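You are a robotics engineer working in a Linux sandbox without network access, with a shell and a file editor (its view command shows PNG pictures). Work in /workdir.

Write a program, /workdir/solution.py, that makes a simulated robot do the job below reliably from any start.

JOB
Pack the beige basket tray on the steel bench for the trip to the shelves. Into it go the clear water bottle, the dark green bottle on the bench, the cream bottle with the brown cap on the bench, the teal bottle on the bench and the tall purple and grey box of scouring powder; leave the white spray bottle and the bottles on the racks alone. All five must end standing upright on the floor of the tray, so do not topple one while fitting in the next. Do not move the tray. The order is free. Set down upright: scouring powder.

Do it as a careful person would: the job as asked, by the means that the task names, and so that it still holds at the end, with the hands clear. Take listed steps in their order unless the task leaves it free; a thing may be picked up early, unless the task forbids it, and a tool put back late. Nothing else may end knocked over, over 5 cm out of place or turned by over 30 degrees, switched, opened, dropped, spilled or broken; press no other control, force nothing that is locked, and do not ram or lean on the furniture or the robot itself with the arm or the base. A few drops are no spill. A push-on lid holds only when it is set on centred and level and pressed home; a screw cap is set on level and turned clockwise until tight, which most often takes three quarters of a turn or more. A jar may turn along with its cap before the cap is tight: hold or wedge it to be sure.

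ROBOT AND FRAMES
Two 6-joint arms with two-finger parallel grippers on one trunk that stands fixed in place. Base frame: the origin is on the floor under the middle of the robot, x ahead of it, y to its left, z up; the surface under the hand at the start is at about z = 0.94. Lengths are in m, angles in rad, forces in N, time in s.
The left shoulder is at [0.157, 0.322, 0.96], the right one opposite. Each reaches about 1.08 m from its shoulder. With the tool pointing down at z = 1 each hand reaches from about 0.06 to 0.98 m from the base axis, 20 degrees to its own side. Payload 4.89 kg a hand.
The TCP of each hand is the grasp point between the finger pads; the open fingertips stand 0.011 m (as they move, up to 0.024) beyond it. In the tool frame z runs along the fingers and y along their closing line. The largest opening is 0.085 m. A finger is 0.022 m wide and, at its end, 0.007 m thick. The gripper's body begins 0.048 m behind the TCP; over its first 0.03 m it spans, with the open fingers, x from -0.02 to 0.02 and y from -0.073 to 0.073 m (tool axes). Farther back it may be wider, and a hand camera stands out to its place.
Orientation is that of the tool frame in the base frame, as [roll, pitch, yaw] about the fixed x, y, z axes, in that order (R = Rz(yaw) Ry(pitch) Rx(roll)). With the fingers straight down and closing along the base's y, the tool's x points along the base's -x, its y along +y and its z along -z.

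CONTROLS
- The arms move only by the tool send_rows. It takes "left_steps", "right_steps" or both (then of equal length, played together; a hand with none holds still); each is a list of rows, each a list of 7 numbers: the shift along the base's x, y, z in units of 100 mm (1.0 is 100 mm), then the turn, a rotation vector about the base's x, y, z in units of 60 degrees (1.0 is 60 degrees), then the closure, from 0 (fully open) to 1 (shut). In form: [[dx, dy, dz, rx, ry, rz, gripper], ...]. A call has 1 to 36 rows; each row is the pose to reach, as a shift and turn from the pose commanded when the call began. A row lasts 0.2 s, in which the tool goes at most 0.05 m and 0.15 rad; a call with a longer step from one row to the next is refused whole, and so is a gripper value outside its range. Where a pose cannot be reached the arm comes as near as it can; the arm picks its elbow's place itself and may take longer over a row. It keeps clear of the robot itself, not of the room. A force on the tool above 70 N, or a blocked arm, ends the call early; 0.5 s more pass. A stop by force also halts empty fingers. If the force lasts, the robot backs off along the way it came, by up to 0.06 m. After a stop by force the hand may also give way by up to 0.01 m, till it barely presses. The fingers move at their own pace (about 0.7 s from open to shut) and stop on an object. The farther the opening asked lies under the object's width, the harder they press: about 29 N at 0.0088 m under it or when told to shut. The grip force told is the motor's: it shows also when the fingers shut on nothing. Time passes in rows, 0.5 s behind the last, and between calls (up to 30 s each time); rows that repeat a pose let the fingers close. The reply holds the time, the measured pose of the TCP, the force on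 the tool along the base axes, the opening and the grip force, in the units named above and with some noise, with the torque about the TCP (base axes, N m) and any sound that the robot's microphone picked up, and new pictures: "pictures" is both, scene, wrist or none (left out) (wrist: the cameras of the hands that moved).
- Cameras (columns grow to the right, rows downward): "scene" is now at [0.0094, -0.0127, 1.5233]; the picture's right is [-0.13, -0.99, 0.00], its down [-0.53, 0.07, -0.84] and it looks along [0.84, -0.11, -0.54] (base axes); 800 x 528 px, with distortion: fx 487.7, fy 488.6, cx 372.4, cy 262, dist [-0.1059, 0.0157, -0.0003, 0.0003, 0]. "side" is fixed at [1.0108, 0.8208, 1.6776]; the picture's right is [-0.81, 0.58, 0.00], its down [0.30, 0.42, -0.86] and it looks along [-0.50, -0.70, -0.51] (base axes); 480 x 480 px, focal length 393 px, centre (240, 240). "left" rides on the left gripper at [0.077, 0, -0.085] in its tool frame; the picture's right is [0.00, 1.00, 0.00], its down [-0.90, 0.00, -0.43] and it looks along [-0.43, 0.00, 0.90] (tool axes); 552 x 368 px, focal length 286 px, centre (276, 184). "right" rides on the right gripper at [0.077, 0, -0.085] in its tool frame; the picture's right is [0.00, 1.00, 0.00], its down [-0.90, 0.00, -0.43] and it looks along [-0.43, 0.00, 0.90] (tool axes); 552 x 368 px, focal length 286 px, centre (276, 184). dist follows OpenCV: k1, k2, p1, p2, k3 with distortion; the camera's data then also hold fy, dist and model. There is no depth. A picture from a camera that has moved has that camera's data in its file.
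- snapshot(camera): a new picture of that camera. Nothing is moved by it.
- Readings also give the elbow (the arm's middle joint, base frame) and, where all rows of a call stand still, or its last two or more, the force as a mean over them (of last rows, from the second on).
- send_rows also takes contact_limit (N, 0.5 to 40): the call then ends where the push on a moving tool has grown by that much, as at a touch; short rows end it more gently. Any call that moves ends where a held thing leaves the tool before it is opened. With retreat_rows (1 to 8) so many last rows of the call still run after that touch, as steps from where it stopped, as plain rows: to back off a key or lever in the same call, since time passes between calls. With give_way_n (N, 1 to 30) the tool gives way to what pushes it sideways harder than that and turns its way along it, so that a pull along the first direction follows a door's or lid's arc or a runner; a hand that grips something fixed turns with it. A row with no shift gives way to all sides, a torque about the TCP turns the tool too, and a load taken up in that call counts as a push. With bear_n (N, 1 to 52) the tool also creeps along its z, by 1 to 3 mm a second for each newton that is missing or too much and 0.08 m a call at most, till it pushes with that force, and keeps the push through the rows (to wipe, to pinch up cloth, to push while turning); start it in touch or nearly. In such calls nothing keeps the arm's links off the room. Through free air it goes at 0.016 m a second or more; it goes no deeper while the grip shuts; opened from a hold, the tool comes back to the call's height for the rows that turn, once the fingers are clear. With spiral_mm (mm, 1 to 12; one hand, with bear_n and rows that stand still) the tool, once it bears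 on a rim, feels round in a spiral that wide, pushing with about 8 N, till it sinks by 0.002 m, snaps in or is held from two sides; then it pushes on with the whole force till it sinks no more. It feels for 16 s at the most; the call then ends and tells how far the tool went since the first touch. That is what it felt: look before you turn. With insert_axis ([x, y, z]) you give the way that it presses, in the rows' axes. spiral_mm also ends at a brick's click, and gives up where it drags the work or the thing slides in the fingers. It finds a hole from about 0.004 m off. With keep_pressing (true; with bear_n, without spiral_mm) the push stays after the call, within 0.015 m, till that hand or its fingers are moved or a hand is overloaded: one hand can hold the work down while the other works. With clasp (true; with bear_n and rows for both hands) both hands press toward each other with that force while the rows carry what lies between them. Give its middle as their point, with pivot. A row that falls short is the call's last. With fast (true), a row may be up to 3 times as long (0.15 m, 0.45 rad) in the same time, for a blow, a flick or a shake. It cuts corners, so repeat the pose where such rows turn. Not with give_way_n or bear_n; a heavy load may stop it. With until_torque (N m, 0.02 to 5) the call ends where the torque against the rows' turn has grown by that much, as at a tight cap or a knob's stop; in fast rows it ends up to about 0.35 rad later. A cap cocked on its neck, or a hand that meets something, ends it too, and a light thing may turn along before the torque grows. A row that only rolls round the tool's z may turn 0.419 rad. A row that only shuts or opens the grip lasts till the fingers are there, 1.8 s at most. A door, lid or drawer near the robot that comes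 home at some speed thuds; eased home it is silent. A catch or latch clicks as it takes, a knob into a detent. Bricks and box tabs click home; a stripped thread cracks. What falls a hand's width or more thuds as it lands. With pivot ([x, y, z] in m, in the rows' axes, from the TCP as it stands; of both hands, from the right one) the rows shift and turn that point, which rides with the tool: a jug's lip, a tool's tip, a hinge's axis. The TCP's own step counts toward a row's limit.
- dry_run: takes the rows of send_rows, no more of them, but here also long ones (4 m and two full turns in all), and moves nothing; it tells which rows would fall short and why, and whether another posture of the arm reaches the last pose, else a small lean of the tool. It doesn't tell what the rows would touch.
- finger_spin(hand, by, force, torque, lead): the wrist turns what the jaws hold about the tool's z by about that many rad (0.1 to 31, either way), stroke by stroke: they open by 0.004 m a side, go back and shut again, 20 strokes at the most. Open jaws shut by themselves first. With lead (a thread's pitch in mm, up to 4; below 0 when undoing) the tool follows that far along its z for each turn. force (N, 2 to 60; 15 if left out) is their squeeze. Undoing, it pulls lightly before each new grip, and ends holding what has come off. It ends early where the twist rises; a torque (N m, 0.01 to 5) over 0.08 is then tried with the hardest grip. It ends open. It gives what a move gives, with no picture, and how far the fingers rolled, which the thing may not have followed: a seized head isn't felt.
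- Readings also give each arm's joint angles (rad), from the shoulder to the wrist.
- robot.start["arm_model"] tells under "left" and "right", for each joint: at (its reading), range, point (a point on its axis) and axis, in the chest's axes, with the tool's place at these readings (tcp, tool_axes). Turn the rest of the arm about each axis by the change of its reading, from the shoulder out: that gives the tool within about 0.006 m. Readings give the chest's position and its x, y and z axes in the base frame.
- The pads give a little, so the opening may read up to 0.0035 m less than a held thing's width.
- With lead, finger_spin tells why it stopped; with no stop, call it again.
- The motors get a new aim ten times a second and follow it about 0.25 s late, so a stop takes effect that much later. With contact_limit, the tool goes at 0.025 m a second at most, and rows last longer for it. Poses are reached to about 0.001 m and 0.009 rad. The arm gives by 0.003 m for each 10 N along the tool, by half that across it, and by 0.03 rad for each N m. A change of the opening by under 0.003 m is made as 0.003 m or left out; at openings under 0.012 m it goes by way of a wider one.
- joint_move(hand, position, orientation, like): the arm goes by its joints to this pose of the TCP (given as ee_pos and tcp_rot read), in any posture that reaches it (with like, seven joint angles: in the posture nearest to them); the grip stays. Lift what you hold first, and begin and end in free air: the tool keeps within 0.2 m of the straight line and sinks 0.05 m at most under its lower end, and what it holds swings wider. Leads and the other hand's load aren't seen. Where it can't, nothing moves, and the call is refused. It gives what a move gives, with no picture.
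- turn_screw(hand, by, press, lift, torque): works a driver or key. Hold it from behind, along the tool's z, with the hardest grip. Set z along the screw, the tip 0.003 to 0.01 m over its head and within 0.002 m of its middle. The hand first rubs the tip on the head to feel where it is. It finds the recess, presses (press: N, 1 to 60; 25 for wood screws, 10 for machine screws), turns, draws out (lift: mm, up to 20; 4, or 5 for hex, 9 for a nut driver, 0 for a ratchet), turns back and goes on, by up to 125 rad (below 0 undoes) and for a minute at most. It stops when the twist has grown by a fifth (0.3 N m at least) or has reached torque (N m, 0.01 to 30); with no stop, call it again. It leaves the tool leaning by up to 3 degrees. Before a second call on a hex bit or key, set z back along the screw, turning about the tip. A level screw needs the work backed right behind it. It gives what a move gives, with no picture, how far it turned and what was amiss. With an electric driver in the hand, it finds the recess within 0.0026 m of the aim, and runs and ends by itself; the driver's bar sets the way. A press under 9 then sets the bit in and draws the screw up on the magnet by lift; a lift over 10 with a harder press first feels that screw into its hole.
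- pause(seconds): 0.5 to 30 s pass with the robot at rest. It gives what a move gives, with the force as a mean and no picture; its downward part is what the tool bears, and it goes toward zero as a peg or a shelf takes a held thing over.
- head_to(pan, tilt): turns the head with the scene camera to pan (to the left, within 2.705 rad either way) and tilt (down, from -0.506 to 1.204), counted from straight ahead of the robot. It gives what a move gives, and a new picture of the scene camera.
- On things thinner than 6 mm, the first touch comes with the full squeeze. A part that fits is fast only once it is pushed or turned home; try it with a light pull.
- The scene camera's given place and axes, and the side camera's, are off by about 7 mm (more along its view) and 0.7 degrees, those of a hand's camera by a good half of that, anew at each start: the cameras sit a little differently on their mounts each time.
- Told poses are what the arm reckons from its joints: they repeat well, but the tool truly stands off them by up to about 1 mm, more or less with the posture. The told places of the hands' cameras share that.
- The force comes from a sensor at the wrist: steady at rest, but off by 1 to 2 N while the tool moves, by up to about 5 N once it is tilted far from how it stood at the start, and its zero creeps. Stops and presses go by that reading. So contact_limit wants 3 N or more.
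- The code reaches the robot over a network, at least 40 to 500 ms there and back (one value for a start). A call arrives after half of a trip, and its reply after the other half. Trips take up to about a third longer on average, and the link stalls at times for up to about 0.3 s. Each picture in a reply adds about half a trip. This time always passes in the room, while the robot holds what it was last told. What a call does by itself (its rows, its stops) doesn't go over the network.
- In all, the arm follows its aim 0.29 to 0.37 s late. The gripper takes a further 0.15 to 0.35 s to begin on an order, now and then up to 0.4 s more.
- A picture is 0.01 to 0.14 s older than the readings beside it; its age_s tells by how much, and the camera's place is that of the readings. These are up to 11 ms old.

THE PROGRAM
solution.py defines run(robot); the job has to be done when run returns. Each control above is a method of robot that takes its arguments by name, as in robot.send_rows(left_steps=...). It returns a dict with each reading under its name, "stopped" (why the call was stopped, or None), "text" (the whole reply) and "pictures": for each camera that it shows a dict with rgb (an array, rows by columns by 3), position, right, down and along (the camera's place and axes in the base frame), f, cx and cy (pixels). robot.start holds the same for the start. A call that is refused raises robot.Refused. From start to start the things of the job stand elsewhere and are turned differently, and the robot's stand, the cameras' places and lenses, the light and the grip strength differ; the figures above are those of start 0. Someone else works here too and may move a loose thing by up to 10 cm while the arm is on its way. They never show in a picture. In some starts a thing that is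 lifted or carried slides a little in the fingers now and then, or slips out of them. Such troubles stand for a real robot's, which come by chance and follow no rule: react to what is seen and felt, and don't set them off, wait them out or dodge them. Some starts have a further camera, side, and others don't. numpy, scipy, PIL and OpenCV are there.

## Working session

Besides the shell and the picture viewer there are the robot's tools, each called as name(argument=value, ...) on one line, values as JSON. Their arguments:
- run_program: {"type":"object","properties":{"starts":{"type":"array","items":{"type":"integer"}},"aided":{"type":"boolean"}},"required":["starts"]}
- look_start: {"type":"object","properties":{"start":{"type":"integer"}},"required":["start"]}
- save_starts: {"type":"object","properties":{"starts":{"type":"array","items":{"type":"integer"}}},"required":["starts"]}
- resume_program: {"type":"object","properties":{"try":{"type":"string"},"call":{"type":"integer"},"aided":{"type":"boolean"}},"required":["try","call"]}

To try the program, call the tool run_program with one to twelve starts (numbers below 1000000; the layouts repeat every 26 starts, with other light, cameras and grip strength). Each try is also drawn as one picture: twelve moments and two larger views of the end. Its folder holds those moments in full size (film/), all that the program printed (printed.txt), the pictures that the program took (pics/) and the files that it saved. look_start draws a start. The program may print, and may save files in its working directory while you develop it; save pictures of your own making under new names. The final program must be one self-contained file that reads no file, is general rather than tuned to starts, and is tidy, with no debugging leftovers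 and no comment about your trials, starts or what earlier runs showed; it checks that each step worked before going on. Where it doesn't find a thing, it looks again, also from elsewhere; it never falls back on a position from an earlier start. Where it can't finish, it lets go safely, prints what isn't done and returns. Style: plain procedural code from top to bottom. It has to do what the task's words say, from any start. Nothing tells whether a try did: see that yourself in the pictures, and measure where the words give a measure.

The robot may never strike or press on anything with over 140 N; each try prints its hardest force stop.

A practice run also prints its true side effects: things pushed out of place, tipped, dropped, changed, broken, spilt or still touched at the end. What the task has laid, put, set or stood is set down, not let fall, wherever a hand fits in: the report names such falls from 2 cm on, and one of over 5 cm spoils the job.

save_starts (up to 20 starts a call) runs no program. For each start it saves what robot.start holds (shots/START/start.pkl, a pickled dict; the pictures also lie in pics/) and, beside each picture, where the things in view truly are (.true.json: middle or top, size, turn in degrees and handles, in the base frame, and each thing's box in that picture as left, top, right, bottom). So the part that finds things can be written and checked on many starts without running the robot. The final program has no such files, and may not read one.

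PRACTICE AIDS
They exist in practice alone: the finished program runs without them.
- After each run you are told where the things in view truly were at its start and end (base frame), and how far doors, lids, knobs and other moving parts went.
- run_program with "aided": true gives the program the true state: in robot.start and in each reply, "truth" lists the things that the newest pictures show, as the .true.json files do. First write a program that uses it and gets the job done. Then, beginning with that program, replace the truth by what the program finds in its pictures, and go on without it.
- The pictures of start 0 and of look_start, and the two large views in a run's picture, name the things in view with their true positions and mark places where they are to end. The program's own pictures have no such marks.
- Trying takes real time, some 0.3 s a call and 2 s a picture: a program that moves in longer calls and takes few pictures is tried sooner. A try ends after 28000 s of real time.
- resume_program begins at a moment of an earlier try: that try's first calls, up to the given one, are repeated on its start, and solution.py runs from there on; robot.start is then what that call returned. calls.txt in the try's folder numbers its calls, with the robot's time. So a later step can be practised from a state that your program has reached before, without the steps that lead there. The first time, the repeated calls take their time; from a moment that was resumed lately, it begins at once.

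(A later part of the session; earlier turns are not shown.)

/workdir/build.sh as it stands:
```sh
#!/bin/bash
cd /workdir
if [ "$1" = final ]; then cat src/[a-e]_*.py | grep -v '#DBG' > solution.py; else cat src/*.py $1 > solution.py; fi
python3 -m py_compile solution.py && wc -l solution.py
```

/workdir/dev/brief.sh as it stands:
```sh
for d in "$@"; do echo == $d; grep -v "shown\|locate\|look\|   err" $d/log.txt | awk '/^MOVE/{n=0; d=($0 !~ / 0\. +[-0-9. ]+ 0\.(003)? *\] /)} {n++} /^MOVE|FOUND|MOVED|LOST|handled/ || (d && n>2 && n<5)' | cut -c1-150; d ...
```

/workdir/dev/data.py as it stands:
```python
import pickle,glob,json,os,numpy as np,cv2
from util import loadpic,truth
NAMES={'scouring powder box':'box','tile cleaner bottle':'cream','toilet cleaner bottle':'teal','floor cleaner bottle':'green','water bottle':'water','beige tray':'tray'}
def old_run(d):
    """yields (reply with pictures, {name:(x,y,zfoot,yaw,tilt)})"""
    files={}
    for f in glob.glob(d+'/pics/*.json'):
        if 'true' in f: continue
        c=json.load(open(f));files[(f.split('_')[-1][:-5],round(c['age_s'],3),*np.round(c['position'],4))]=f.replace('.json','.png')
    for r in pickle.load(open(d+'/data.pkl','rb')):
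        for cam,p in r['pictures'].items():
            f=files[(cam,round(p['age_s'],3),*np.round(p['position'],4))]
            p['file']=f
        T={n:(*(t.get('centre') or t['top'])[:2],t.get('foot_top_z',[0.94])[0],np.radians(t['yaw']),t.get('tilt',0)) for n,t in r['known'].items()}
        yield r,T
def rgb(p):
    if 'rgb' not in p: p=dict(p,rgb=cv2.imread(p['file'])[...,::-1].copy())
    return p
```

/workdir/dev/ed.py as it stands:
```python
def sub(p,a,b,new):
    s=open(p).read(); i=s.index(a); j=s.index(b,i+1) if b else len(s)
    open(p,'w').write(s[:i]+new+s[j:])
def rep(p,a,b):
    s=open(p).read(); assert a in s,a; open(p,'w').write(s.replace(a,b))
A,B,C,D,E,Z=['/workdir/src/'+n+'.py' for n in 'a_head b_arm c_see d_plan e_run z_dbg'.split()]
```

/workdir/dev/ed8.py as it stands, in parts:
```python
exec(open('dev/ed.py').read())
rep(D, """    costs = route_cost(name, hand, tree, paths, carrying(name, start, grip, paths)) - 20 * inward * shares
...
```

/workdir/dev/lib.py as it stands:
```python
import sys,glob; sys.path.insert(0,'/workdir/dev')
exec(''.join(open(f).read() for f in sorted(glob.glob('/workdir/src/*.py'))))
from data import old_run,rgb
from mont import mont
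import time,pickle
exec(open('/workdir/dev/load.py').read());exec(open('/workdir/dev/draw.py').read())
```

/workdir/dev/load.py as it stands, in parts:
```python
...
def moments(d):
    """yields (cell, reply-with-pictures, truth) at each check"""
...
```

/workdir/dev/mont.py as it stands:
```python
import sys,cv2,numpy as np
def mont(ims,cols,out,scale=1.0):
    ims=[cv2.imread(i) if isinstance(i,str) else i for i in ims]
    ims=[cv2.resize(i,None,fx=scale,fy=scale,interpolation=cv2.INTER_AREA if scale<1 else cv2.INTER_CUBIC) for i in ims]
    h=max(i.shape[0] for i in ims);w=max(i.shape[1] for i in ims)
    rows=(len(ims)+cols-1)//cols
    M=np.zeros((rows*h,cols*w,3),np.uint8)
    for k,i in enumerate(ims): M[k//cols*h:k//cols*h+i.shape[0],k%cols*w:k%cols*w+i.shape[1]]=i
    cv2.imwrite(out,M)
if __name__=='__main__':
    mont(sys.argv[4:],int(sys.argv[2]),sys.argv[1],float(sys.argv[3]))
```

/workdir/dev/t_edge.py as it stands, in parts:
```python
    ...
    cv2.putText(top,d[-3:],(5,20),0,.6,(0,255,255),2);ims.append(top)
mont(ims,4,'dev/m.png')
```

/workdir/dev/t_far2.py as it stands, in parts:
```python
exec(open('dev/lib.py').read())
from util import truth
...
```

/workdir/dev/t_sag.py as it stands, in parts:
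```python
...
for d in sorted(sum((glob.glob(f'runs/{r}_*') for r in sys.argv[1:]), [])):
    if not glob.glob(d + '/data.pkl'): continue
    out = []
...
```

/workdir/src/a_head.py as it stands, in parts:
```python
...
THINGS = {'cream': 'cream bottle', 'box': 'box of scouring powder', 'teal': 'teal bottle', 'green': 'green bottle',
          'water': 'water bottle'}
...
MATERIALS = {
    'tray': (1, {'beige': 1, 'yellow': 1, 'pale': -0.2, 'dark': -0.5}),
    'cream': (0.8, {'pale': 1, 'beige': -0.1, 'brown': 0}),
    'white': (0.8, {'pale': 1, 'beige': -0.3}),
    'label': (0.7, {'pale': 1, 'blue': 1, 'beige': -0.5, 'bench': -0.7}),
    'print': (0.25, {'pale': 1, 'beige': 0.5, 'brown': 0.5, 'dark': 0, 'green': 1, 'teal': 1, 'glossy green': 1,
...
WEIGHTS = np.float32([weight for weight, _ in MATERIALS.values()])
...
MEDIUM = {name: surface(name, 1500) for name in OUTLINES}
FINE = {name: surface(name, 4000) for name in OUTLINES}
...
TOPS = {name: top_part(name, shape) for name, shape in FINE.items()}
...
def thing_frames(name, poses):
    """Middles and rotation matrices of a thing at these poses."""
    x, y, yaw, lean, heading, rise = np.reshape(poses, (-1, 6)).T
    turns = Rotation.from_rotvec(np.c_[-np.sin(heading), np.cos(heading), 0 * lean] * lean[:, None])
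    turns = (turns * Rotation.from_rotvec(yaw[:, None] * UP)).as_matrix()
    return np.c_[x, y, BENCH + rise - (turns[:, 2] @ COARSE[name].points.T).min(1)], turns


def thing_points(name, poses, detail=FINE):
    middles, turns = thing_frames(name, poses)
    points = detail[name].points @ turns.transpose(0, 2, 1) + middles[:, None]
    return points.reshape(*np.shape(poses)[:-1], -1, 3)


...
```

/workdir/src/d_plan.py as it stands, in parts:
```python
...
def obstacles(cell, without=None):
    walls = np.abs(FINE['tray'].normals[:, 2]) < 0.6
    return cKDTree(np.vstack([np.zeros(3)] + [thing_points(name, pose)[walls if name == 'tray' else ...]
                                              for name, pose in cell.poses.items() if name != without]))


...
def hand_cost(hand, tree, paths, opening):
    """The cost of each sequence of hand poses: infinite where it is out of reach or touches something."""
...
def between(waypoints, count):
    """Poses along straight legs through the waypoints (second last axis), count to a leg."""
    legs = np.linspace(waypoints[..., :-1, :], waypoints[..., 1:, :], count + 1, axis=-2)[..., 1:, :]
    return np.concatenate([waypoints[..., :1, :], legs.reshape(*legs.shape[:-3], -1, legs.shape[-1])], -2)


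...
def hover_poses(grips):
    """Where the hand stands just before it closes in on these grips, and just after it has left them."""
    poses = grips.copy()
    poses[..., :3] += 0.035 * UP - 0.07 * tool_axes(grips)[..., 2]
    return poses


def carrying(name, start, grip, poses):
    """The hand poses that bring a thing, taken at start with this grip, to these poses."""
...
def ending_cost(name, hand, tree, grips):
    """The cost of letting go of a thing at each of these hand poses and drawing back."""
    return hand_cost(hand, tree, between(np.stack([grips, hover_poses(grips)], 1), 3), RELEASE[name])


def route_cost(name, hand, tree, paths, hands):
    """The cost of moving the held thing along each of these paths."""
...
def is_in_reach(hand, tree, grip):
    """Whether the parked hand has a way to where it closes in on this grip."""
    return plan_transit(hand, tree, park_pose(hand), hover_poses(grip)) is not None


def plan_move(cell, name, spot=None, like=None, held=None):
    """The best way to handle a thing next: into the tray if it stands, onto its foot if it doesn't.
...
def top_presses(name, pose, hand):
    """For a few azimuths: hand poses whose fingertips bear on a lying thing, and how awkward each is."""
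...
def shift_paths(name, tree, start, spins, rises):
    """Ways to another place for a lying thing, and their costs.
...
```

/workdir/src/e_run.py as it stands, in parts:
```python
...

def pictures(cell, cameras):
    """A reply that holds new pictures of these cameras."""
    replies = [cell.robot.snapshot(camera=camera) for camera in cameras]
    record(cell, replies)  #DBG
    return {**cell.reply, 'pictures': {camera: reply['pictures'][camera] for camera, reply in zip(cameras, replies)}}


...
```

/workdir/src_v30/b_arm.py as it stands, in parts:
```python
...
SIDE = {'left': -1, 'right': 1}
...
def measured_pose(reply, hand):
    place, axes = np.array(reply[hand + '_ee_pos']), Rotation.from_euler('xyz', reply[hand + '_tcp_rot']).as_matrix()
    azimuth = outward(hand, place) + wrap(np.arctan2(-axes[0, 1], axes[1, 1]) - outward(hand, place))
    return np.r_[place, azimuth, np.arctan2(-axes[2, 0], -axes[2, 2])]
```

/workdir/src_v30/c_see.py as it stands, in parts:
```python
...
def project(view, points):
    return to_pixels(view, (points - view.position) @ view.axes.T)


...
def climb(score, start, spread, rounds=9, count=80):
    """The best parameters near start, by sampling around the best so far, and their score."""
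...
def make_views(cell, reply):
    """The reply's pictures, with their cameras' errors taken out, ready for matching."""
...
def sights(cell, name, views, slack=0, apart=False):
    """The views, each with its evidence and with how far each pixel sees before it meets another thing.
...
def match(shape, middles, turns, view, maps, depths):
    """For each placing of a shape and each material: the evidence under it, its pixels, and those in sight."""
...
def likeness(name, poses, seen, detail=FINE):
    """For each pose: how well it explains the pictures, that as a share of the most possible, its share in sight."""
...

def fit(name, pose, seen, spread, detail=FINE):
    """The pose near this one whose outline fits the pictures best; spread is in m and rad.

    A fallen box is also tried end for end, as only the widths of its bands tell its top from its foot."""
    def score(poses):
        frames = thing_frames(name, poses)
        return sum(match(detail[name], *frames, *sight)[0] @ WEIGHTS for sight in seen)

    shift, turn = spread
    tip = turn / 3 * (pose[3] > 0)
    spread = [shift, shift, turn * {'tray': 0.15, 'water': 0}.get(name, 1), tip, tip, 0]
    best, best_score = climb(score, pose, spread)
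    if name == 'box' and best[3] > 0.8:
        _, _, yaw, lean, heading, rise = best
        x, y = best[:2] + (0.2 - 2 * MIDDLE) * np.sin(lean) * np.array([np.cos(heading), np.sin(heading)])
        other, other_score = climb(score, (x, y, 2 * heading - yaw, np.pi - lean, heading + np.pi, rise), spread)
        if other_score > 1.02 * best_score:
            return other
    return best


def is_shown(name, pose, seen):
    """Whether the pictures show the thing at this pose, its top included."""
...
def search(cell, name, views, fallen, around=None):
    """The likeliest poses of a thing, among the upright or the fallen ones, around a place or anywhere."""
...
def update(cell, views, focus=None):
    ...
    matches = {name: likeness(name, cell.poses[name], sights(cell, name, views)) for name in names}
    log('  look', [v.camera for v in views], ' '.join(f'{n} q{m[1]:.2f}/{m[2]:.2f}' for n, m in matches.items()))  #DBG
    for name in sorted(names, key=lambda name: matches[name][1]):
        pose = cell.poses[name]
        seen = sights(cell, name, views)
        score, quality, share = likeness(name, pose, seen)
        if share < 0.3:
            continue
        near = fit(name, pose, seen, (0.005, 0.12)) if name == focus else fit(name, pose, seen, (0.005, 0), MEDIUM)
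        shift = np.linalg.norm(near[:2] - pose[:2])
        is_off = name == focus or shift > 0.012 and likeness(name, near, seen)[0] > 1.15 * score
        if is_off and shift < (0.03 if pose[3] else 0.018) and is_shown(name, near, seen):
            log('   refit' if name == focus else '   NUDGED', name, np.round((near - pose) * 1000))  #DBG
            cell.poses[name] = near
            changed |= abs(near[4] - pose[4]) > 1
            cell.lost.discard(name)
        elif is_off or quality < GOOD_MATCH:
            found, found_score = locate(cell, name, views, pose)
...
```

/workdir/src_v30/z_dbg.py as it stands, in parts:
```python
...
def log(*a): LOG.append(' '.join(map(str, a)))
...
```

```bash
cd /workdir; cat dev/draw.py; cat > dev/t_tmp.py <<'E'
exec(open('dev/lib.py').read())
ims=[]
for d,name in (('runs/035_start228','teal'),('runs/035_start8','cream'),('runs/034_start257','cream'),('runs/037_start13','teal'),('runs/036_start2','cream')):
    prev=None;n=0
    try:
      for cell,reply,known in moments(d):
        cams=list(reply['pictures'])
        if prev is not None and name in prev and prev[name][3]>1 and len(cams)==2 and cams[1]=='scene':
            p=prev[name];h=measured_pose(reply,cams[0])
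            if np.cos(h[3]-p[4])>0.8 and n<1+(d[-1]=='8' and d[-2]=='t'):
                n+=1;cell.poses=prev;V=make_views(cell,reply);S=sights(cell,name,V)
                print(d,np.round(h,2),[np.round(likeness(name,p,[s]),2) for s in S],[np.round(likeness(name,p,[s],TOPS),2) for s in S])
                ev,px,ins=match(FINE[name],*thing_frames(name,p),*S[0])[:,0]
                print('   ',{m:(round(float(e/i),2),int(i)) for m,e,i in zip(MATERIALS,ev,ins) if i>0})
                im=reply['pictures'][cams[0]]['rgb'][...,::-1].copy()
                for u,v in zip(*project(V[0],thing_points(name,p,MEDIUM))):
                    if 0<=u<552 and 0<=v<368: im[int(v),int(u)]=(0,0,255)
                ims.append(im)
        prev={k:v.copy() for k,v in cell.poses.items()}
    except Exception as e: print(d,repr(e))
mont(ims,2,'dev/m.png')
E
python3 dev/t_tmp.py
```

```text
def overlay(v,rgb,poses,k=2):
    im=cv2.resize(rgb[...,::-1],None,fx=k,fy=k,interpolation=cv2.INTER_CUBIC)
    for n,p in poses.items():
        P=thing_points(n,p);ok=(P-v.position)@v.axes[2]>0.03
        uv=np.c_[project(v,P)]
        for m in set(FINE[n].material):
            if list(MATERIALS)[m] in('print','card'):continue
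            sel=ok&(FINE[n].material==m)
            if sel.sum()>3: cv2.polylines(im,[cv2.convexHull(np.int32(np.round((uv[sel]+.5)*k-.5)))],True,(0,0,255),1)
    return im
runs/035_start228 [ 0.9  -0.34  1.07 -0.46  0.24] [array([73.38,  0.59,  0.07], dtype=float32), array([33.14,  0.49,  1.  ], dtype=float32)] [array([54.17,  0.71,  1.  ], dtype=float32), array([7.31, 0.47, 1.  ], dtype=float32)]
    {'print': (0.85, 4236), 'yellow': (0.44, 1165), 'teal': (0.92, 13370)}
runs/035_start8 [0.65 0.32 1.07 2.38 0.48] [array([15.83,  0.14,  0.05], dtype=float32), array([21.69,  0.72,  0.51], dtype=float32)] [array([1.27, 0.02, 1.  ], dtype=float32), array([0., 0., 0.], dtype=float32)]
    {'cream': (0.86, 15692), 'print': (0.54, 7044), 'brown': (-0.1, 1139)}
runs/035_start8 [0.65 0.32 1.07 2.38 0.48] [array([25.93,  0.23,  0.05], dtype=float32), array([-28.7 ,  -0.95,   0.51], dtype=float32)] [array([12.82,  0.17,  1.  ], dtype=float32), array([0., 0., 0.], dtype=float32)]
    {'cream': (0.87, 15642), 'print': (0.56, 6924), 'brown': (0.02, 1142)}
runs/034_start257 [ 0.88 -0.47  1.08 -0.08  0.12] [array([79.99,  0.62,  0.14], dtype=float32), array([19.93,  0.39,  0.59], dtype=float32)] [array([45.1 ,  0.58,  1.  ], dtype=float32), array([-0.17, -0.01,  1.  ], dtype=float32)]
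    {'cream': (0.81, 14271), 'print': (0.94, 5740), 'brown': (0.52, 1090)}
runs/037_start13 [ 0.8  -0.07  1.07  1.16  0.12] [array([52.19,  0.38,  0.12], dtype=float32), array([14.74,  0.54,  0.59], dtype=float32)] [array([29.84,  0.38,  1.  ], dtype=float32), array([0., 0., 0.], dtype=float32)]
    {'print': (0.94, 5243), 'yellow': (0.21, 1208), 'teal': (0.63, 13864)}
runs/036_start2 [ 0.68  0.07  1.23 -0.38 -0.  ] [array([-0., -0.,  0.], dtype=float32), array([31.64,  0.67,  0.87], dtype=float32)] [array([0., 0., 0.], dtype=float32), array([5.13, 0.42, 0.66], dtype=float32)]
    {'cream': (-1.0, 0)}
```

View /workdir/dev/m.png

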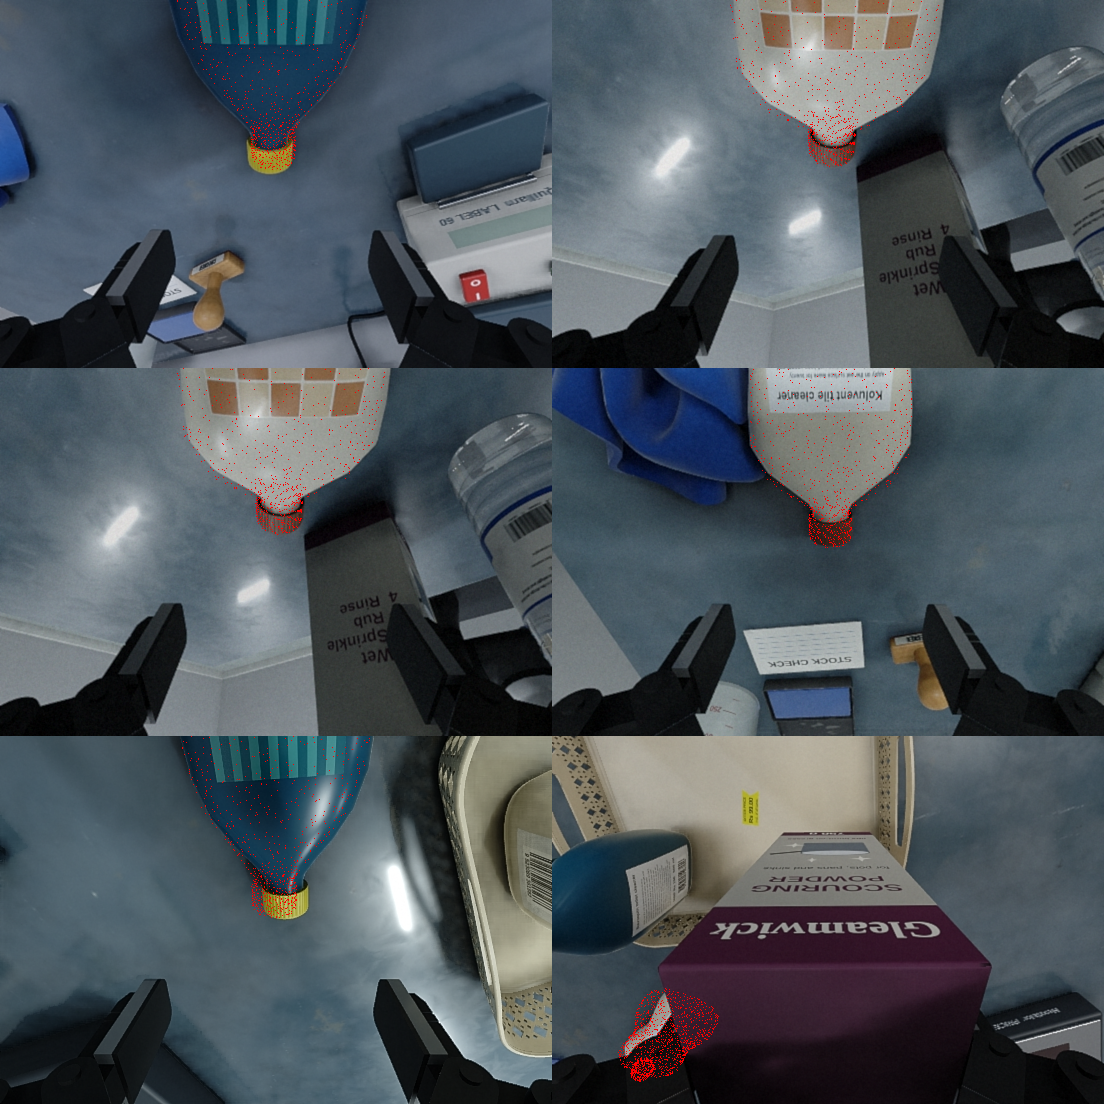

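```bash
cd /workdir; cat > dev/t_lying.py <<'E'
exec(open('dev/lib.py').read())
import os
def fit2(name,pose,seen,spread,prior):
    shift,turn=spread;sp=np.array([shift,shift,turn,turn/3,turn/3,0])
    def score(poses):
        frames=thing_frames(name,poses)
        s=sum(match(FINE[name],*frames,*sight)[0]@WEIGHTS for sight in seen)
        return s-np.abs(s)*prior*(((poses-pose)/(sp+1e-9))**2).sum(1)
    return climb(score,pose,sp)[0]
cap=lambda n,p:(lambda m,t:m[0]+0.106*t[0][:,2])(*thing_frames(n,p))
dirs=[d for d in sorted(glob.glob('runs/0[0-9][0-9]_*')) if os.path.exists(d+'/data.pkl') and d[5:8]>='011' and re.search(r'(cream|teal|green|water) [-0-9,]+ lean',open(d+'/log.txt').read())] if (re:=__import__('re')) else 0
for d in dirs[int(sys.argv[1])::2]:
    prev=None;last=None
    try:
      for cell,reply,known in moments(d):
        cams=list(reply['pictures'])
        for name in ('cream','teal','green','water'):
          if prev is not None and name in prev and prev[name][3]>0 and len(cams)==2 and cams[1]=='scene' and name in known and cell.held is None:
            p=prev[name];h=measured_pose(reply,cams[0])
            if np.linalg.norm(h[:3]-cap(name,p))<0.13 and (last is None or np.linalg.norm(h-last)>0.3):
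                last=h;c=SimpleNamespace(**vars(cell));c.poses=prev;V=make_views(c,reply);S=sights(c,name,V);t=np.array(known[name]['centre'])
                out=[]
                for q in (p,fit2(name,p,S,(0.005,0.12),0),fit2(name,p,S,(0.005,0),0),fit2(name,p,S,(0.005,0.12),0.003),fit2(name,p,S,(0.005,0.12),0.01)):
                    m=thing_frames(name,q)[0][0]
                    out.append(f"{np.linalg.norm(m-t)*1000:3.0f} c{np.linalg.norm(cap(name,q)-cap(name,p))*1000:2.0f}{'' if is_shown(name,q,S) else '!'}")
                print(d[5:],name,f'lean {p[3]:.1f} along {np.cos(h[3]-p[4]):+.0f}',' | '.join(out),flush=True)
        prev={k:v.copy() for k,v in cell.poses.items()}
    except Exception as e: print(d,repr(e)[:60])
E
(OMP_NUM_THREADS=1 timeout 570 python3 dev/t_lying.py 0 > dev/o1.txt 2>&1 & OMP_NUM_THREADS=1 timeout 570 python3 dev/t_lying.py 1 > dev/o2.txt 2>&1; wait); cat dev/o1.txt dev/o2.txt | sort -k6,6 -k1,1 | cut -c1-150
```

```text
011_start131 green lean 1.6 along +1   1 c 0 |   1 c 2 |   1 c 1 |   1 c 1 |   1 c 1
017_start131 green lean 1.6 along +1   1 c 0 |   1 c 1 |   2 c 1 |   1 c 1 |   1 c 1
017_start133 water lean 1.6 along +1   3 c 0 |   5 c 4 |   4 c 2 |   5 c 3 |   5 c 3
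017_start134 teal lean 1.6 along +1   2 c 0 |   3 c 4 |   3 c 1 |   3 c 4 |   2 c 3
034_start257 cream lean 1.6 along +1   3 c 0 |   9 c14 |   3 c 3 |   6 c10 |   3 c 4
035_start228 teal lean 1.6 along +1   4 c 0 |  18 c28 |   2 c 4 |   6 c 8 |   3 c 5
035_start8 cream lean 1.6 along +1   1 c 0! |   6 c 5! |   3 c 2! |   6 c 5! |   5 c 4!
036_start2 cream lean 1.7 along +1  11 c 0 |  15 c23 |   9 c 4! |   6 c12 |   5 c 5
037_start13 teal lean 1.6 along +1   3 c 0 |  13 c26 |   7 c 7 |  14 c29 |   2 c10
011_start131 water lean 1.6 along -1   4 c 0 |   3 c 3 |   4 c 1 |   3 c 3 |   3 c 3
011_start132 teal lean 1.6 along -1   3 c 0 |   2 c 5 |   3 c 5 |   2 c 5 |   2 c 5
011_start135 green lean 1.6 along -1   5 c 0 |   2 c 2 |   4 c 2 |   3 c 2 |   3 c 2
017_start131 water lean 1.6 along -1   3 c 0 |   3 c 4 |   3 c 2 |   3 c 4 |   3 c 4
017_start132 green lean 1.2 along -1   3 c 0 |   4 c 2 |   4 c 2 |   4 c 2 |   4 c 1
017_start132 green lean 1.6 along -1   2 c 0 |   2 c 2 |   2 c 1 |   2 c 1 |   2 c 1
017_start132 teal lean 1.6 along -1   2 c 0 |   2 c 3 |   2 c 2 |   2 c 3 |   2 c 3
035_start1 cream lean 1.6 along -1   3 c 0 |   1 c 3 |   1 c 3 |   1 c 3 |   1 c 3
035_start228 teal lean 1.6 along -1   4 c 0 |   4 c 2 |   3 c 1 |   4 c 2 |   3 c 1
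035_start8 cream lean 1.6 along -1   3 c 0 |   3 c 1 |   3 c 2 |   3 c 1 |   3 c 1
035_start8 cream lean 1.6 along -1   5 c 0 |   3 c 3 |   4 c 2 |   3 c 3 |   3 c 3
036_start2 cream lean 1.7 along -1   5 c 0 |   4 c 6 |   5 c 2 |   5 c 5 |   5 c 4
037_start13 teal lean 1.6 along -1   3 c 0 |   3 c10 |   6 c 7 |   3 c10 |   4 c 9
```

```bash
cd /workdir; python3 - <<'E'
exec(open('dev/ed.py').read())
sub(C,"def fit(name, pose, seen","    best, best_score = climb(score, pose, spread)",'''def fit(name, pose, seen, spread, detail=FINE, pull=0.0):
    """The pose near this one whose outline fits the pictures best; spread is in m and rad, and pull keeps it near.

    A fallen box is also tried end for end, as only the widths of its bands tell its top from its foot."""
    shift, turn = spread
    tip = turn / 3 * (pose[3] > 0)
    spread = np.array([shift, shift, turn * {'tray': 0.15, 'water': 0}.get(name, 1), tip, tip, 0])

    def score(poses):
        frames = thing_frames(name, poses)
        total = sum(match(detail[name], *frames, *sight)[0] @ WEIGHTS for sight in seen)
        return total - pull * np.abs(total) * (((poses - pose) / (spread + 1e-9)) ** 2).sum(1)

''')
rep(C,'''        near = fit(name, pose, seen, (0.005, 0.12)) if name == focus else fit(name, pose, seen, (0.005, 0), MEDIUM)
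''','''        if name == focus:  # from close by, only a part of a fallen bottle may be in the picture
            near = fit(name, pose, seen, (0.005, 0.12), pull=0.01 * (pose[3] > 0 and name != 'box'))
        else:
            near = fit(name, pose, seen, (0.005, 0), MEDIUM)
''')
E
./build.sh dev/h_far.py
```

```text
1423 solution.py
```

run_program(starts=[3,4,7,10,14,16], aided=true)

```text
start 3: the program ran to its end; ended at 373 s after 143 calls; force stops 0; side effects: spare tile cleaner tipped; picture: runs/038_start3/film.png
truly, at the start (base frame, m): scouring powder box middle [0.573, 0.295, 1.04], turned -69.0 degrees; beige tray top [0.65, -0.05, 0.943], turned -90.0 degrees; tile cleaner bottle middle [0.876, -0.189, 1.051], turned 180.0 degrees; toilet cleaner bottle middle [0.902, -0.422, 1.051], turned -144.0 degrees; floor cleaner bottle middle [0.726, -0.321, 1.051], turned 91.0 degrees; water bottle middle [0.462, 0.218, 1.046], turned 162.0 degrees; lid middle [0.462, 0.218, 1.15], turned 162.0 degrees; bottle cap middle [0.726, -0.321, 1.156], turned 91.0 degrees; basket tray middle [0.65, -0.05, 0.978], turned -90.0 degrees; bottle cap middle [0.876, -0.189, 1.156], turned 180.0 degrees; bottle cap middle [0.902, -0.422, 1.156], turned -144.0 degrees
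truly, at the end (base frame, m): scouring powder box middle [0.711, 0.042, 1.043], turned -90.0 degrees; beige tray top [0.65, -0.05, 0.943], turned -90.0 degrees; tile cleaner bottle middle [0.877, -0.041, 0.966], turned 180.0 degrees; toilet cleaner bottle middle [0.581, -0.131, 1.054], turned -82.0 degrees; floor cleaner bottle middle [0.708, -0.159, 1.054], turned 180.0 degrees; water bottle middle [0.589, 0.044, 1.049], turned 161.0 degrees
truly, parts that move: print key slides from 0 (shut) to 3 (open) mm: -0 at the start, -0 to -0 on the way, -0 at the end; printer switch turns from 8 (shut) to -8 (open) degrees: 8 at the start, 8 to 8 on the way, 8 at the end; price checker switch turns from 8 (shut) to -8 (open) degrees: 8 at the start, 8 to 8 on the way, 8 at the end; printer lid turns from 0 (shut) to 100 (open) degrees: -0 at the start, -0 to -0 on the way, -0 at the end; top drawer unit drawer slides from 0 (shut) to 465 (open) mm: 0 at the start, 0 to 0 on the way, 0 at the end
The cream bottle slipped out of the fingers.
The teal bottle slipped out of the fingers.
The teal bottle has fallen over and has to be stood up.
The teal bottle has fallen over and has to be stood up.
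Not standing in the tray: cream bottle
cpu 83s moves 8 slips 0 FOUND:cream FOUND:teal FOUND:teal

start 4: the program ran to its end; ended at 259 s after 112 calls; force stops 0; side effects: none; picture: runs/038_start4/film.png
truly, at the start (base frame, m): scouring powder box middle [0.805, 0.245, 1.04], turned 119.0 degrees; beige tray top [0.65, -0.05, 0.943], turned -90.0 degrees; tile cleaner bottle middle [0.94, -0.22, 1.051], turned 133.0 degrees; toilet cleaner bottle middle [0.759, -0.509, 1.051], turned -12.0 degrees; floor cleaner bottle middle [0.63, -0.529, 1.051], turned 52.0 degrees; water bottle middle [0.69, 0.193, 1.046], turned -83.0 degrees; bottle cap middle [0.63, -0.529, 1.156], turned 52.0 degrees; bottle cap middle [0.759, -0.509, 1.156], turned -12.0 degrees; basket tray middle [0.65, -0.05, 0.978], turned -90.0 degrees
truly, at the end (base frame, m): scouring powder box middle [0.71, 0.033, 1.043], turned -178.0 degrees; beige tray top [0.65, -0.05, 0.943], turned -90.0 degrees; tile cleaner bottle middle [0.725, -0.091, 1.054], turned 89.0 degrees; toilet cleaner bottle middle [0.632, -0.062, 1.054], turned -70.0 degrees; floor cleaner bottle middle [0.63, -0.529, 1.051], turned 52.0 degrees; water bottle middle [0.69, 0.193, 1.046], turned -83.0 degrees; bottle cap middle [0.63, -0.529, 1.156], turned 52.0 degrees
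truly, parts that move: print key slides from 0 (shut) to 3 (open) mm: -0 at the start, -0 to -0 on the way, -0 at the end; printer switch turns from 8 (shut) to -8 (open) degrees: 8 at the start, 8 to 8 on the way, 8 at the end; price checker switch turns from 8 (shut) to -8 (open) degrees: 8 at the start, 8 to 8 on the way, 8 at the end; printer lid turns from 0 (shut) to 100 (open) degrees: -0 at the start, -0 to -0 on the way, -0 at the end; top drawer unit drawer slides from 0 (shut) to 465 (open) mm: 0 at the start, 0 to 0 on the way, 0 at the end
The cream bottle slipped out of the fingers.
The cream bottle has fallen over and has to be stood up.
The cream bottle has fallen over and has to be stood up.
Not standing in the tray: green bottle, water bottle
cpu 51s moves 6 slips 0 FOUND:cream MOVED:cream

start 7: the program ran to its end; ended at 167 s after 66 calls; force stops 0; side effects: none; picture: runs/038_start7/film.png
truly, at the start (base frame, m): scouring powder box middle [0.78, 0.183, 1.04], turned -21.0 degrees; beige tray top [0.569, -0.082, 0.943], turned 2.0 degrees; tile cleaner bottle middle [0.897, 0.034, 1.051], turned -116.0 degrees; toilet cleaner bottle middle [0.733, -0.392, 1.051], turned 156.0 degrees; floor cleaner bottle middle [0.595, -0.286, 1.051], turned 1.0 degrees; water bottle middle [0.47, 0.316, 1.046], turned -69.0 degrees; bottle cap middle [0.595, -0.286, 1.156], turned 1.0 degrees; bottle cap middle [0.733, -0.392, 1.156], turned 156.0 degrees; lid middle [0.47, 0.316, 1.15], turned -69.0 degrees; basket tray middle [0.569, -0.082, 0.978], turned 2.0 degrees
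truly, at the end (base frame, m): scouring powder box middle [0.597, -0.024, 1.043], turned -6.0 degrees; beige tray top [0.569, -0.082, 0.943], turned 2.0 degrees; tile cleaner bottle middle [0.678, -0.118, 1.054], turned -91.0 degrees; toilet cleaner bottle middle [0.581, -0.137, 1.054], turned 128.0 degrees; floor cleaner bottle middle [0.595, -0.286, 1.051], turned 1.0 degrees; water bottle middle [0.47, 0.316, 1.046], turned -69.0 degrees; lid middle [0.47, 0.316, 1.15], turned -69.0 degrees; bottle cap middle [0.595, -0.286, 1.156], turned 1.0 degrees
truly, parts that move: price checker switch turns from 8 (shut) to -8 (open) degrees: 8 at the start, 8 to 8 on the way, 8 at the end; print key slides from 0 (shut) to 3 (open) mm: -0 at the start, -0 to -0 on the way, -0 at the end; printer switch turns from 8 (shut) to -8 (open) degrees: 8 at the start, 8 to 8 on the way, 8 at the end; top drawer unit drawer slides from 0 (shut) to 465 (open) mm: 0 at the start, 0 to 0 on the way, 0 at the end; kitchen scale tare button slides from 0 (shut) to 2 (open) mm: -0 at the start, -0 to -0 on the way, -0 at the end
Not standing in the tray: green bottle, water bottle
cpu 36s moves 3 slips 0

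start 10: the program ran to its end; ended at 231 s after 98 calls; force stops 0; side effects: none; picture: runs/038_start10/film.png
truly, at the start (base frame, m): scouring powder box middle [0.915, 0.209, 1.04], turned -68.0 degrees; beige tray top [0.595, -0.043, 0.943], turned 39.0 degrees; tile cleaner bottle middle [0.936, 0.031, 1.051], turned 140.0 degrees; toilet cleaner bottle middle [0.898, -0.203, 1.051], turned 94.0 degrees; floor cleaner bottle middle [0.572, -0.324, 1.051], turned 167.0 degrees; water bottle middle [0.501, 0.251, 1.046], turned -138.0 degrees; lid middle [0.501, 0.251, 1.15], turned -138.0 degrees; bottle cap middle [0.572, -0.324, 1.156], turned 167.0 degrees; basket tray middle [0.595, -0.043, 0.978], turned 39.0 degrees; bottle cap middle [0.898, -0.203, 1.156], turned 94.0 degrees
truly, at the end (base frame, m): scouring powder box middle [0.629, 0.063, 1.043], turned -53.0 degrees; beige tray top [0.591, -0.042, 0.943], turned 40.0 degrees; tile cleaner bottle middle [0.617, -0.081, 1.054], turned -48.0 degrees; toilet cleaner bottle middle [0.704, -0.027, 1.054], turned 101.0 degrees; floor cleaner bottle middle [0.572, -0.324, 1.051], turned 167.0 degrees; water bottle middle [0.501, 0.251, 1.046], turned -138.0 degrees; bottle cap middle [0.572, -0.324, 1.156], turned 167.0 degrees; lid middle [0.501, 0.251, 1.15], turned -138.0 degrees
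truly, parts that move: price checker switch turns from 8 (shut) to -8 (open) degrees: 8 at the start, 8 to 8 on the way, 8 at the end; print key slides from 0 (shut) to 3 (open) mm: -0 at the start, -0 to -0 on the way, -0 at the end; printer switch turns from 8 (shut) to -8 (open) degrees: 8 at the start, 8 to 8 on the way, 8 at the end; printer lid turns from 0 (shut) to 100 (open) degrees: -0 at the start, -0 to -0 on the way, -0 at the end; kitchen scale tare button slides from 0 (shut) to 2 (open) mm: -0 at the start, -0 to -0 on the way, -0 at the end
The cream bottle slipped out of the fingers.
The cream bottle has fallen over and has to be stood up.
Not standing in the tray: green bottle, water bottle
cpu 45s moves 5 slips 0 FOUND:cream

start 14: the program ran to its end; ended at 272 s after 109 calls; force stops 0; side effects: none; picture: runs/038_start14/film.png
truly, at the start (base frame, m): scouring powder box middle [0.756, 0.476, 1.04], turned -166.0 degrees; beige tray top [0.607, -0.007, 0.943], turned 62.0 degrees; tile cleaner bottle middle [0.928, 0.12, 1.051], turned 11.0 degrees; toilet cleaner bottle middle [0.772, -0.474, 1.051], turned -3.0 degrees; floor cleaner bottle middle [0.632, -0.428, 1.051], turned 80.0 degrees; water bottle middle [0.595, 0.299, 1.046], turned 2.0 degrees; lid middle [0.595, 0.299, 1.15], turned 2.0 degrees; bottle cap middle [0.632, -0.428, 1.156], turned 80.0 degrees; basket tray middle [0.607, -0.007, 0.978], turned 62.0 degrees; bottle cap middle [0.928, 0.12, 1.156], turned 11.0 degrees; bottle cap middle [0.772, -0.474, 1.156], turned -3.0 degrees
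truly, at the end (base frame, m): scouring powder box middle [0.702, 0.045, 1.043], turned 152.0 degrees; beige tray top [0.607, -0.007, 0.943], turned 62.0 degrees; tile cleaner bottle middle [0.595, -0.007, 1.054], turned 152.0 degrees; toilet cleaner bottle middle [0.642, -0.109, 1.054], turned 58.0 degrees; floor cleaner bottle middle [0.632, -0.428, 1.051], turned 80.0 degrees; water bottle middle [0.595, 0.299, 1.046], turned 2.0 degrees; bottle cap middle [0.632, -0.428, 1.156], turned 80.0 degrees; lid middle [0.595, 0.299, 1.15], turned 2.0 degrees
truly, parts that move: price checker switch turns from 8 (shut) to -8 (open) degrees: 8 at the start, 8 to 8 on the way, 8 at the end; print key slides from 0 (shut) to 3 (open) mm: -0 at the start, -0 to -0 on the way, -0 at the end; printer switch turns from 8 (shut) to -8 (open) degrees: 8 at the start, 8 to 8 on the way, 8 at the end; printer lid turns from 0 (shut) to 100 (open) degrees: -0 at the start, -0 to -0 on the way, -0 at the end; top drawer unit drawer slides from 0 (shut) to 465 (open) mm: 0 at the start, 0 to 0 on the way, 0 at the end; kitchen scale tare button slides from 0 (shut) to 2 (open) mm: -0 at the start, -0 to -0 on the way, -0 at the end
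The cream bottle slipped out of the fingers.
The cream bottle has fallen over and has to be stood up.
The cream bottle has fallen over and has to be stood up.
Not standing in the tray: green bottle, water bottle
cpu 55s moves 6 slips 0 FOUND:cream FOUND:cream

start 16: the program ran to its end; ended at 270 s after 117 calls; force stops 0; side effects: none; picture: runs/038_start16/film.png
truly, at the start (base frame, m): scouring powder box middle [0.844, 0.432, 1.04], turned -98.0 degrees; beige tray top [0.5, -0.046, 0.943], turned -1.0 degrees; tile cleaner bottle middle [0.796, -0.025, 1.051], turned 7.0 degrees; toilet cleaner bottle middle [0.775, -0.203, 1.051], turned -34.0 degrees; floor cleaner bottle middle [0.607, -0.284, 1.051], turned 150.0 degrees; water bottle middle [0.627, 0.489, 1.046], turned -69.0 degrees; bottle cap middle [0.607, -0.284, 1.156], turned 150.0 degrees; bottle cap middle [0.775, -0.203, 1.156], turned -34.0 degrees; basket tray middle [0.5, -0.046, 0.978], turned -1.0 degrees; bottle cap middle [0.796, -0.025, 1.156], turned 7.0 degrees; lid middle [0.627, 0.489, 1.15], turned -69.0 degrees
truly, at the end (base frame, m): scouring powder box middle [0.409, 0.022, 1.043], turned -92.0 degrees; beige tray top [0.5, -0.046, 0.943], turned -1.0 degrees; tile cleaner bottle middle [0.608, 0.004, 1.054], turned -94.0 degrees; toilet cleaner bottle middle [0.582, -0.117, 1.054], turned -9.0 degrees; floor cleaner bottle middle [0.607, -0.284, 1.051], turned 150.0 degrees; water bottle middle [0.627, 0.489, 1.046], turned -69.0 degrees; lid middle [0.627, 0.489, 1.15], turned -69.0 degrees; bottle cap middle [0.607, -0.284, 1.156], turned 150.0 degrees
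truly, parts that move: price checker switch turns from 8 (shut) to -8 (open) degrees: 8 at the start, 8 to 8 on the way, 8 at the end; print key slides from 0 (shut) to 3 (open) mm: -0 at the start, -0 to -0 on the way, -0 at the end; printer switch turns from 8 (shut) to -8 (open) degrees: 8 at the start, 8 to 8 on the way, 8 at the end; top drawer unit drawer slides from 0 (shut) to 465 (open) mm: 0 at the start, 0 to 0 on the way, 0 at the end; printer lid turns from 0 (shut) to 100 (open) degrees: -0 at the start, -0 to -0 on the way, -0 at the end
The cream bottle slipped out of the fingers.
The cream bottle has fallen over and has to be stood up.
The teal bottle slipped out of the fingers.
Not standing in the tray: green bottle, water bottle
cpu 52s moves 6 slips 0 FOUND:cream FOUND:teal
```

```bash
cd /workdir; for d in runs/038*; do echo == $d; grep -v "shown\|locate\|look\|   err" $d/log.txt | awk '/^MOVE/{n=0; d=($0 !~ / 0\. +[-0-9. ]+ 0\.(003)? *\] /); if(!d){printf "%s; ", $2}} {n++} (d && /^MOVE/) || /FOUND|MOVED|LOST|DROP/ || (d && n==4)' | cut -c1-140; echo; done
```

```text
== runs/038_start10
cream; DROP cream [-0.65 -0.76]
   FOUND cream [ 0.851 -0.081  5.67   1.601  4.114  0.   ]
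cream; cream; box; teal; 

== runs/038_start14
cream; DROP cream [ 0.21 -0.98]
   FOUND cream [ 0.956 -0.02   6.493  1.611  4.937  0.   ]
MOVE cream left c15.7 [0.949 0.009 1.022 0.043 0.8  ] [ 0.816 -0.23   6.493  1.611  4.937  0.   ] 0.8
    t=78.6 left n=24 [ 0.81  -0.199  1.016] [1 2 6 2 9] w=0.0311 F=[2.6, 4.1, 7.7] 
   FOUND cream [ 0.817 -0.225  6.404  1.628  4.911  0.   ]
cream; cream; box; teal; 

== runs/038_start16
cream; DROP cream [-0.12  0.99]
   FOUND cream [0.78  0.117 3.265 1.613 1.666 0.   ]
cream; cream; box; teal; DROP teal [0.57 0.82]
   FOUND teal [ 0.728 -0.183  1.887  0.     0.     0.   ]
teal; 

== runs/038_start3
cream; DROP cream [-0.05  1.  ]
   FOUND cream [ 0.875 -0.043  3.579  1.673  1.585  0.   ]
box; teal; DROP teal [ 0.6 -0.8]
   FOUND teal [ 0.99  -0.547  6.94   1.637  5.397  0.   ]
MOVE teal right c8.0 [ 0.991 -0.532  1.021 -0.136  0.4  ] [ 0.78  -0.547  6.94   1.637  5.397  0.   ] 0.4
    t=174.4 right n=21 [ 0.783 -0.531  1.015] [ 2  1  6 -2 11] w=0.0305 F=[5.7, 1.7, 11.9] 
   FOUND teal [ 0.791 -0.544  7.179  1.622  5.635  0.   ]
teal; teal; green; water; 

== runs/038_start4
cream; DROP cream [-0.71 -0.7 ]
   FOUND cream [ 0.886 -0.315  5.371  1.582  3.802  0.   ]
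cream; cream;    MOVED cream [ 0.686 -0.328 -1.065  0.     0.     0.   ]
cream; box; teal; 

== runs/038_start7
cream; box; teal; 
```

```bash
cd /workdir; cat > dev/t_tmp.py <<'E'
exec(open('dev/lib.py').read())
cells=[r['cell']['poses'] for r in pickle.load(open('runs/038_start3/data.pkl','rb')) if 'cell' in r and 'cream' in r['cell']['poses'] and r['cell']['poses']['cream'][3]>0 and r['cell']['held'] is None]
seen=[]
for P in cells:
    key=tuple(np.round([P[n][0] if n in P else 0 for n in THINGS],1))
    if key in seen or len(P)<6: continue
    seen.append(key);cell=SimpleNamespace(poses=P,failures=[]);name='cream';tree=obstacles(cell,name);start=P[name]
    print({n:np.round(p[:2],2).tolist() for n,p in P.items()})
    paths,costs=shift_paths(name,tree,start,0,0);print('  ends',np.round(paths[:,3,:2]-start[:2],2).tolist())
    print('  raisable',[np.round(p[3,:2]-start[:2],2).tolist() for p in paths if plan_move(SimpleNamespace(poses={**P,name:p[3]},failures=[]),name).cost<20])
    for hand in SIDE:
        for poses,cost in top_presses(name,start,hand):
            cost+=hand_cost(hand,tree,between(np.stack([hover_poses(poses),poses],1),4),0.03);hold=poses[cost.argmin()]
            if np.isfinite(cost.min()):
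                hands=carrying(name,start,hold,paths);t=ending_cost(name,hand,tree,hands[:,3])+route_cost(name,hand,tree,between(paths[:,1:3],10)[:,1:],between(hands[:,1:3],10))
                print('  ',hand,np.round(hold,2),round(cost.min(),1),is_in_reach(hand,tree,hold),np.round(paths[np.isfinite(t),3,:2]-start[:2],2).tolist())
    if len(seen)>1: break
E
python3 dev/t_tmp.py
```

```text
{'tray': [0.65, -0.05], 'box': [0.57, 0.29], 'teal': [0.9, -0.42], 'green': [0.73, -0.32], 'water': [0.46, 0.22], 'cream': [0.88, -0.04]}
  ends [[-0.28, -0.07], [-0.28, 0.0], [-0.28, 0.14], [-0.21, 0.0], [-0.21, 0.21], [0.0, -0.21], [0.0, -0.14], [0.0, -0.07], [0.0, 0.0], [0.0, 0.07], [0.0, 0.14], [0.0, 0.21]]
  raisable [[-0.28, -0.07], [-0.28, 0.0], [-0.21, 0.0], [0.0, 0.21]]
   left [ 0.87 -0.06  1.05 -0.52  0.6 ] 1.7 True [[0.0, 0.0], [0.0, 0.07], [0.0, 0.14], [0.0, 0.21]]
   left [ 0.87 -0.06  1.05 -1.02  0.6 ] 1.9 True [[0.0, 0.0], [0.0, 0.07], [0.0, 0.14], [0.0, 0.21]]
   left [ 0.87 -0.03  1.05 -0.02  0.6 ] 4.0 True [[0.0, 0.0], [0.0, 0.07], [0.0, 0.14], [0.0, 0.21]]
   right [ 0.88 -0.06  1.05  0.43  0.4 ] 1.1 True [[0.0, -0.14], [0.0, -0.07], [0.0, 0.0], [0.0, 0.07]]
   right [ 0.88 -0.06  1.05 -0.07  0.4 ] 0.8 True [[0.0, -0.21], [0.0, -0.14], [0.0, -0.07], [0.0, 0.0]]
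   right [ 0.88 -0.06  1.05  0.93  0.4 ] 1.0 True [[0.0, -0.21], [0.0, -0.14], [0.0, -0.07], [0.0, 0.0], [0.0, 0.07]]
{'tray': [0.65, -0.05], 'box': [0.71, 0.04], 'teal': [0.9, -0.42], 'green': [0.73, -0.32], 'water': [0.46, 0.22], 'cream': [0.88, -0.04]}
  ends [[-0.28, -0.07], [-0.28, 0.0], [-0.28, 0.14], [0.0, -0.21], [0.0, -0.14], [0.0, -0.07], [0.0, 0.0], [0.0, 0.07], [0.0, 0.14], [0.0, 0.21]]
  raisable [[-0.28, -0.07], [-0.28, 0.0], [-0.28, 0.14], [0.0, 0.21]]
   left [ 0.87 -0.06  1.05 -1.02  0.5 ] 2.5 True [[0.0, 0.0], [0.0, 0.07], [0.0, 0.14], [0.0, 0.21]]
   left [ 0.87 -0.03  1.05 -0.02  0.5 ] 5.9 True [[0.0, 0.0]]
   right [ 0.88 -0.06  1.05  0.43  0.4 ] 1.1 True [[0.0, -0.14], [0.0, -0.07], [0.0, 0.0], [0.0, 0.07]]
   right [ 0.88 -0.06  1.05 -0.07  0.4 ] 0.9 True [[0.0, -0.21], [0.0, -0.14], [0.0, -0.07], [0.0, 0.0]]
   right [ 0.88 -0.06  1.05  0.93  0.4 ] 1.0 True [[0.0, -0.21], [0.0, -0.14], [0.0, -0.07], [0.0, 0.0], [0.0, 0.07]]
```

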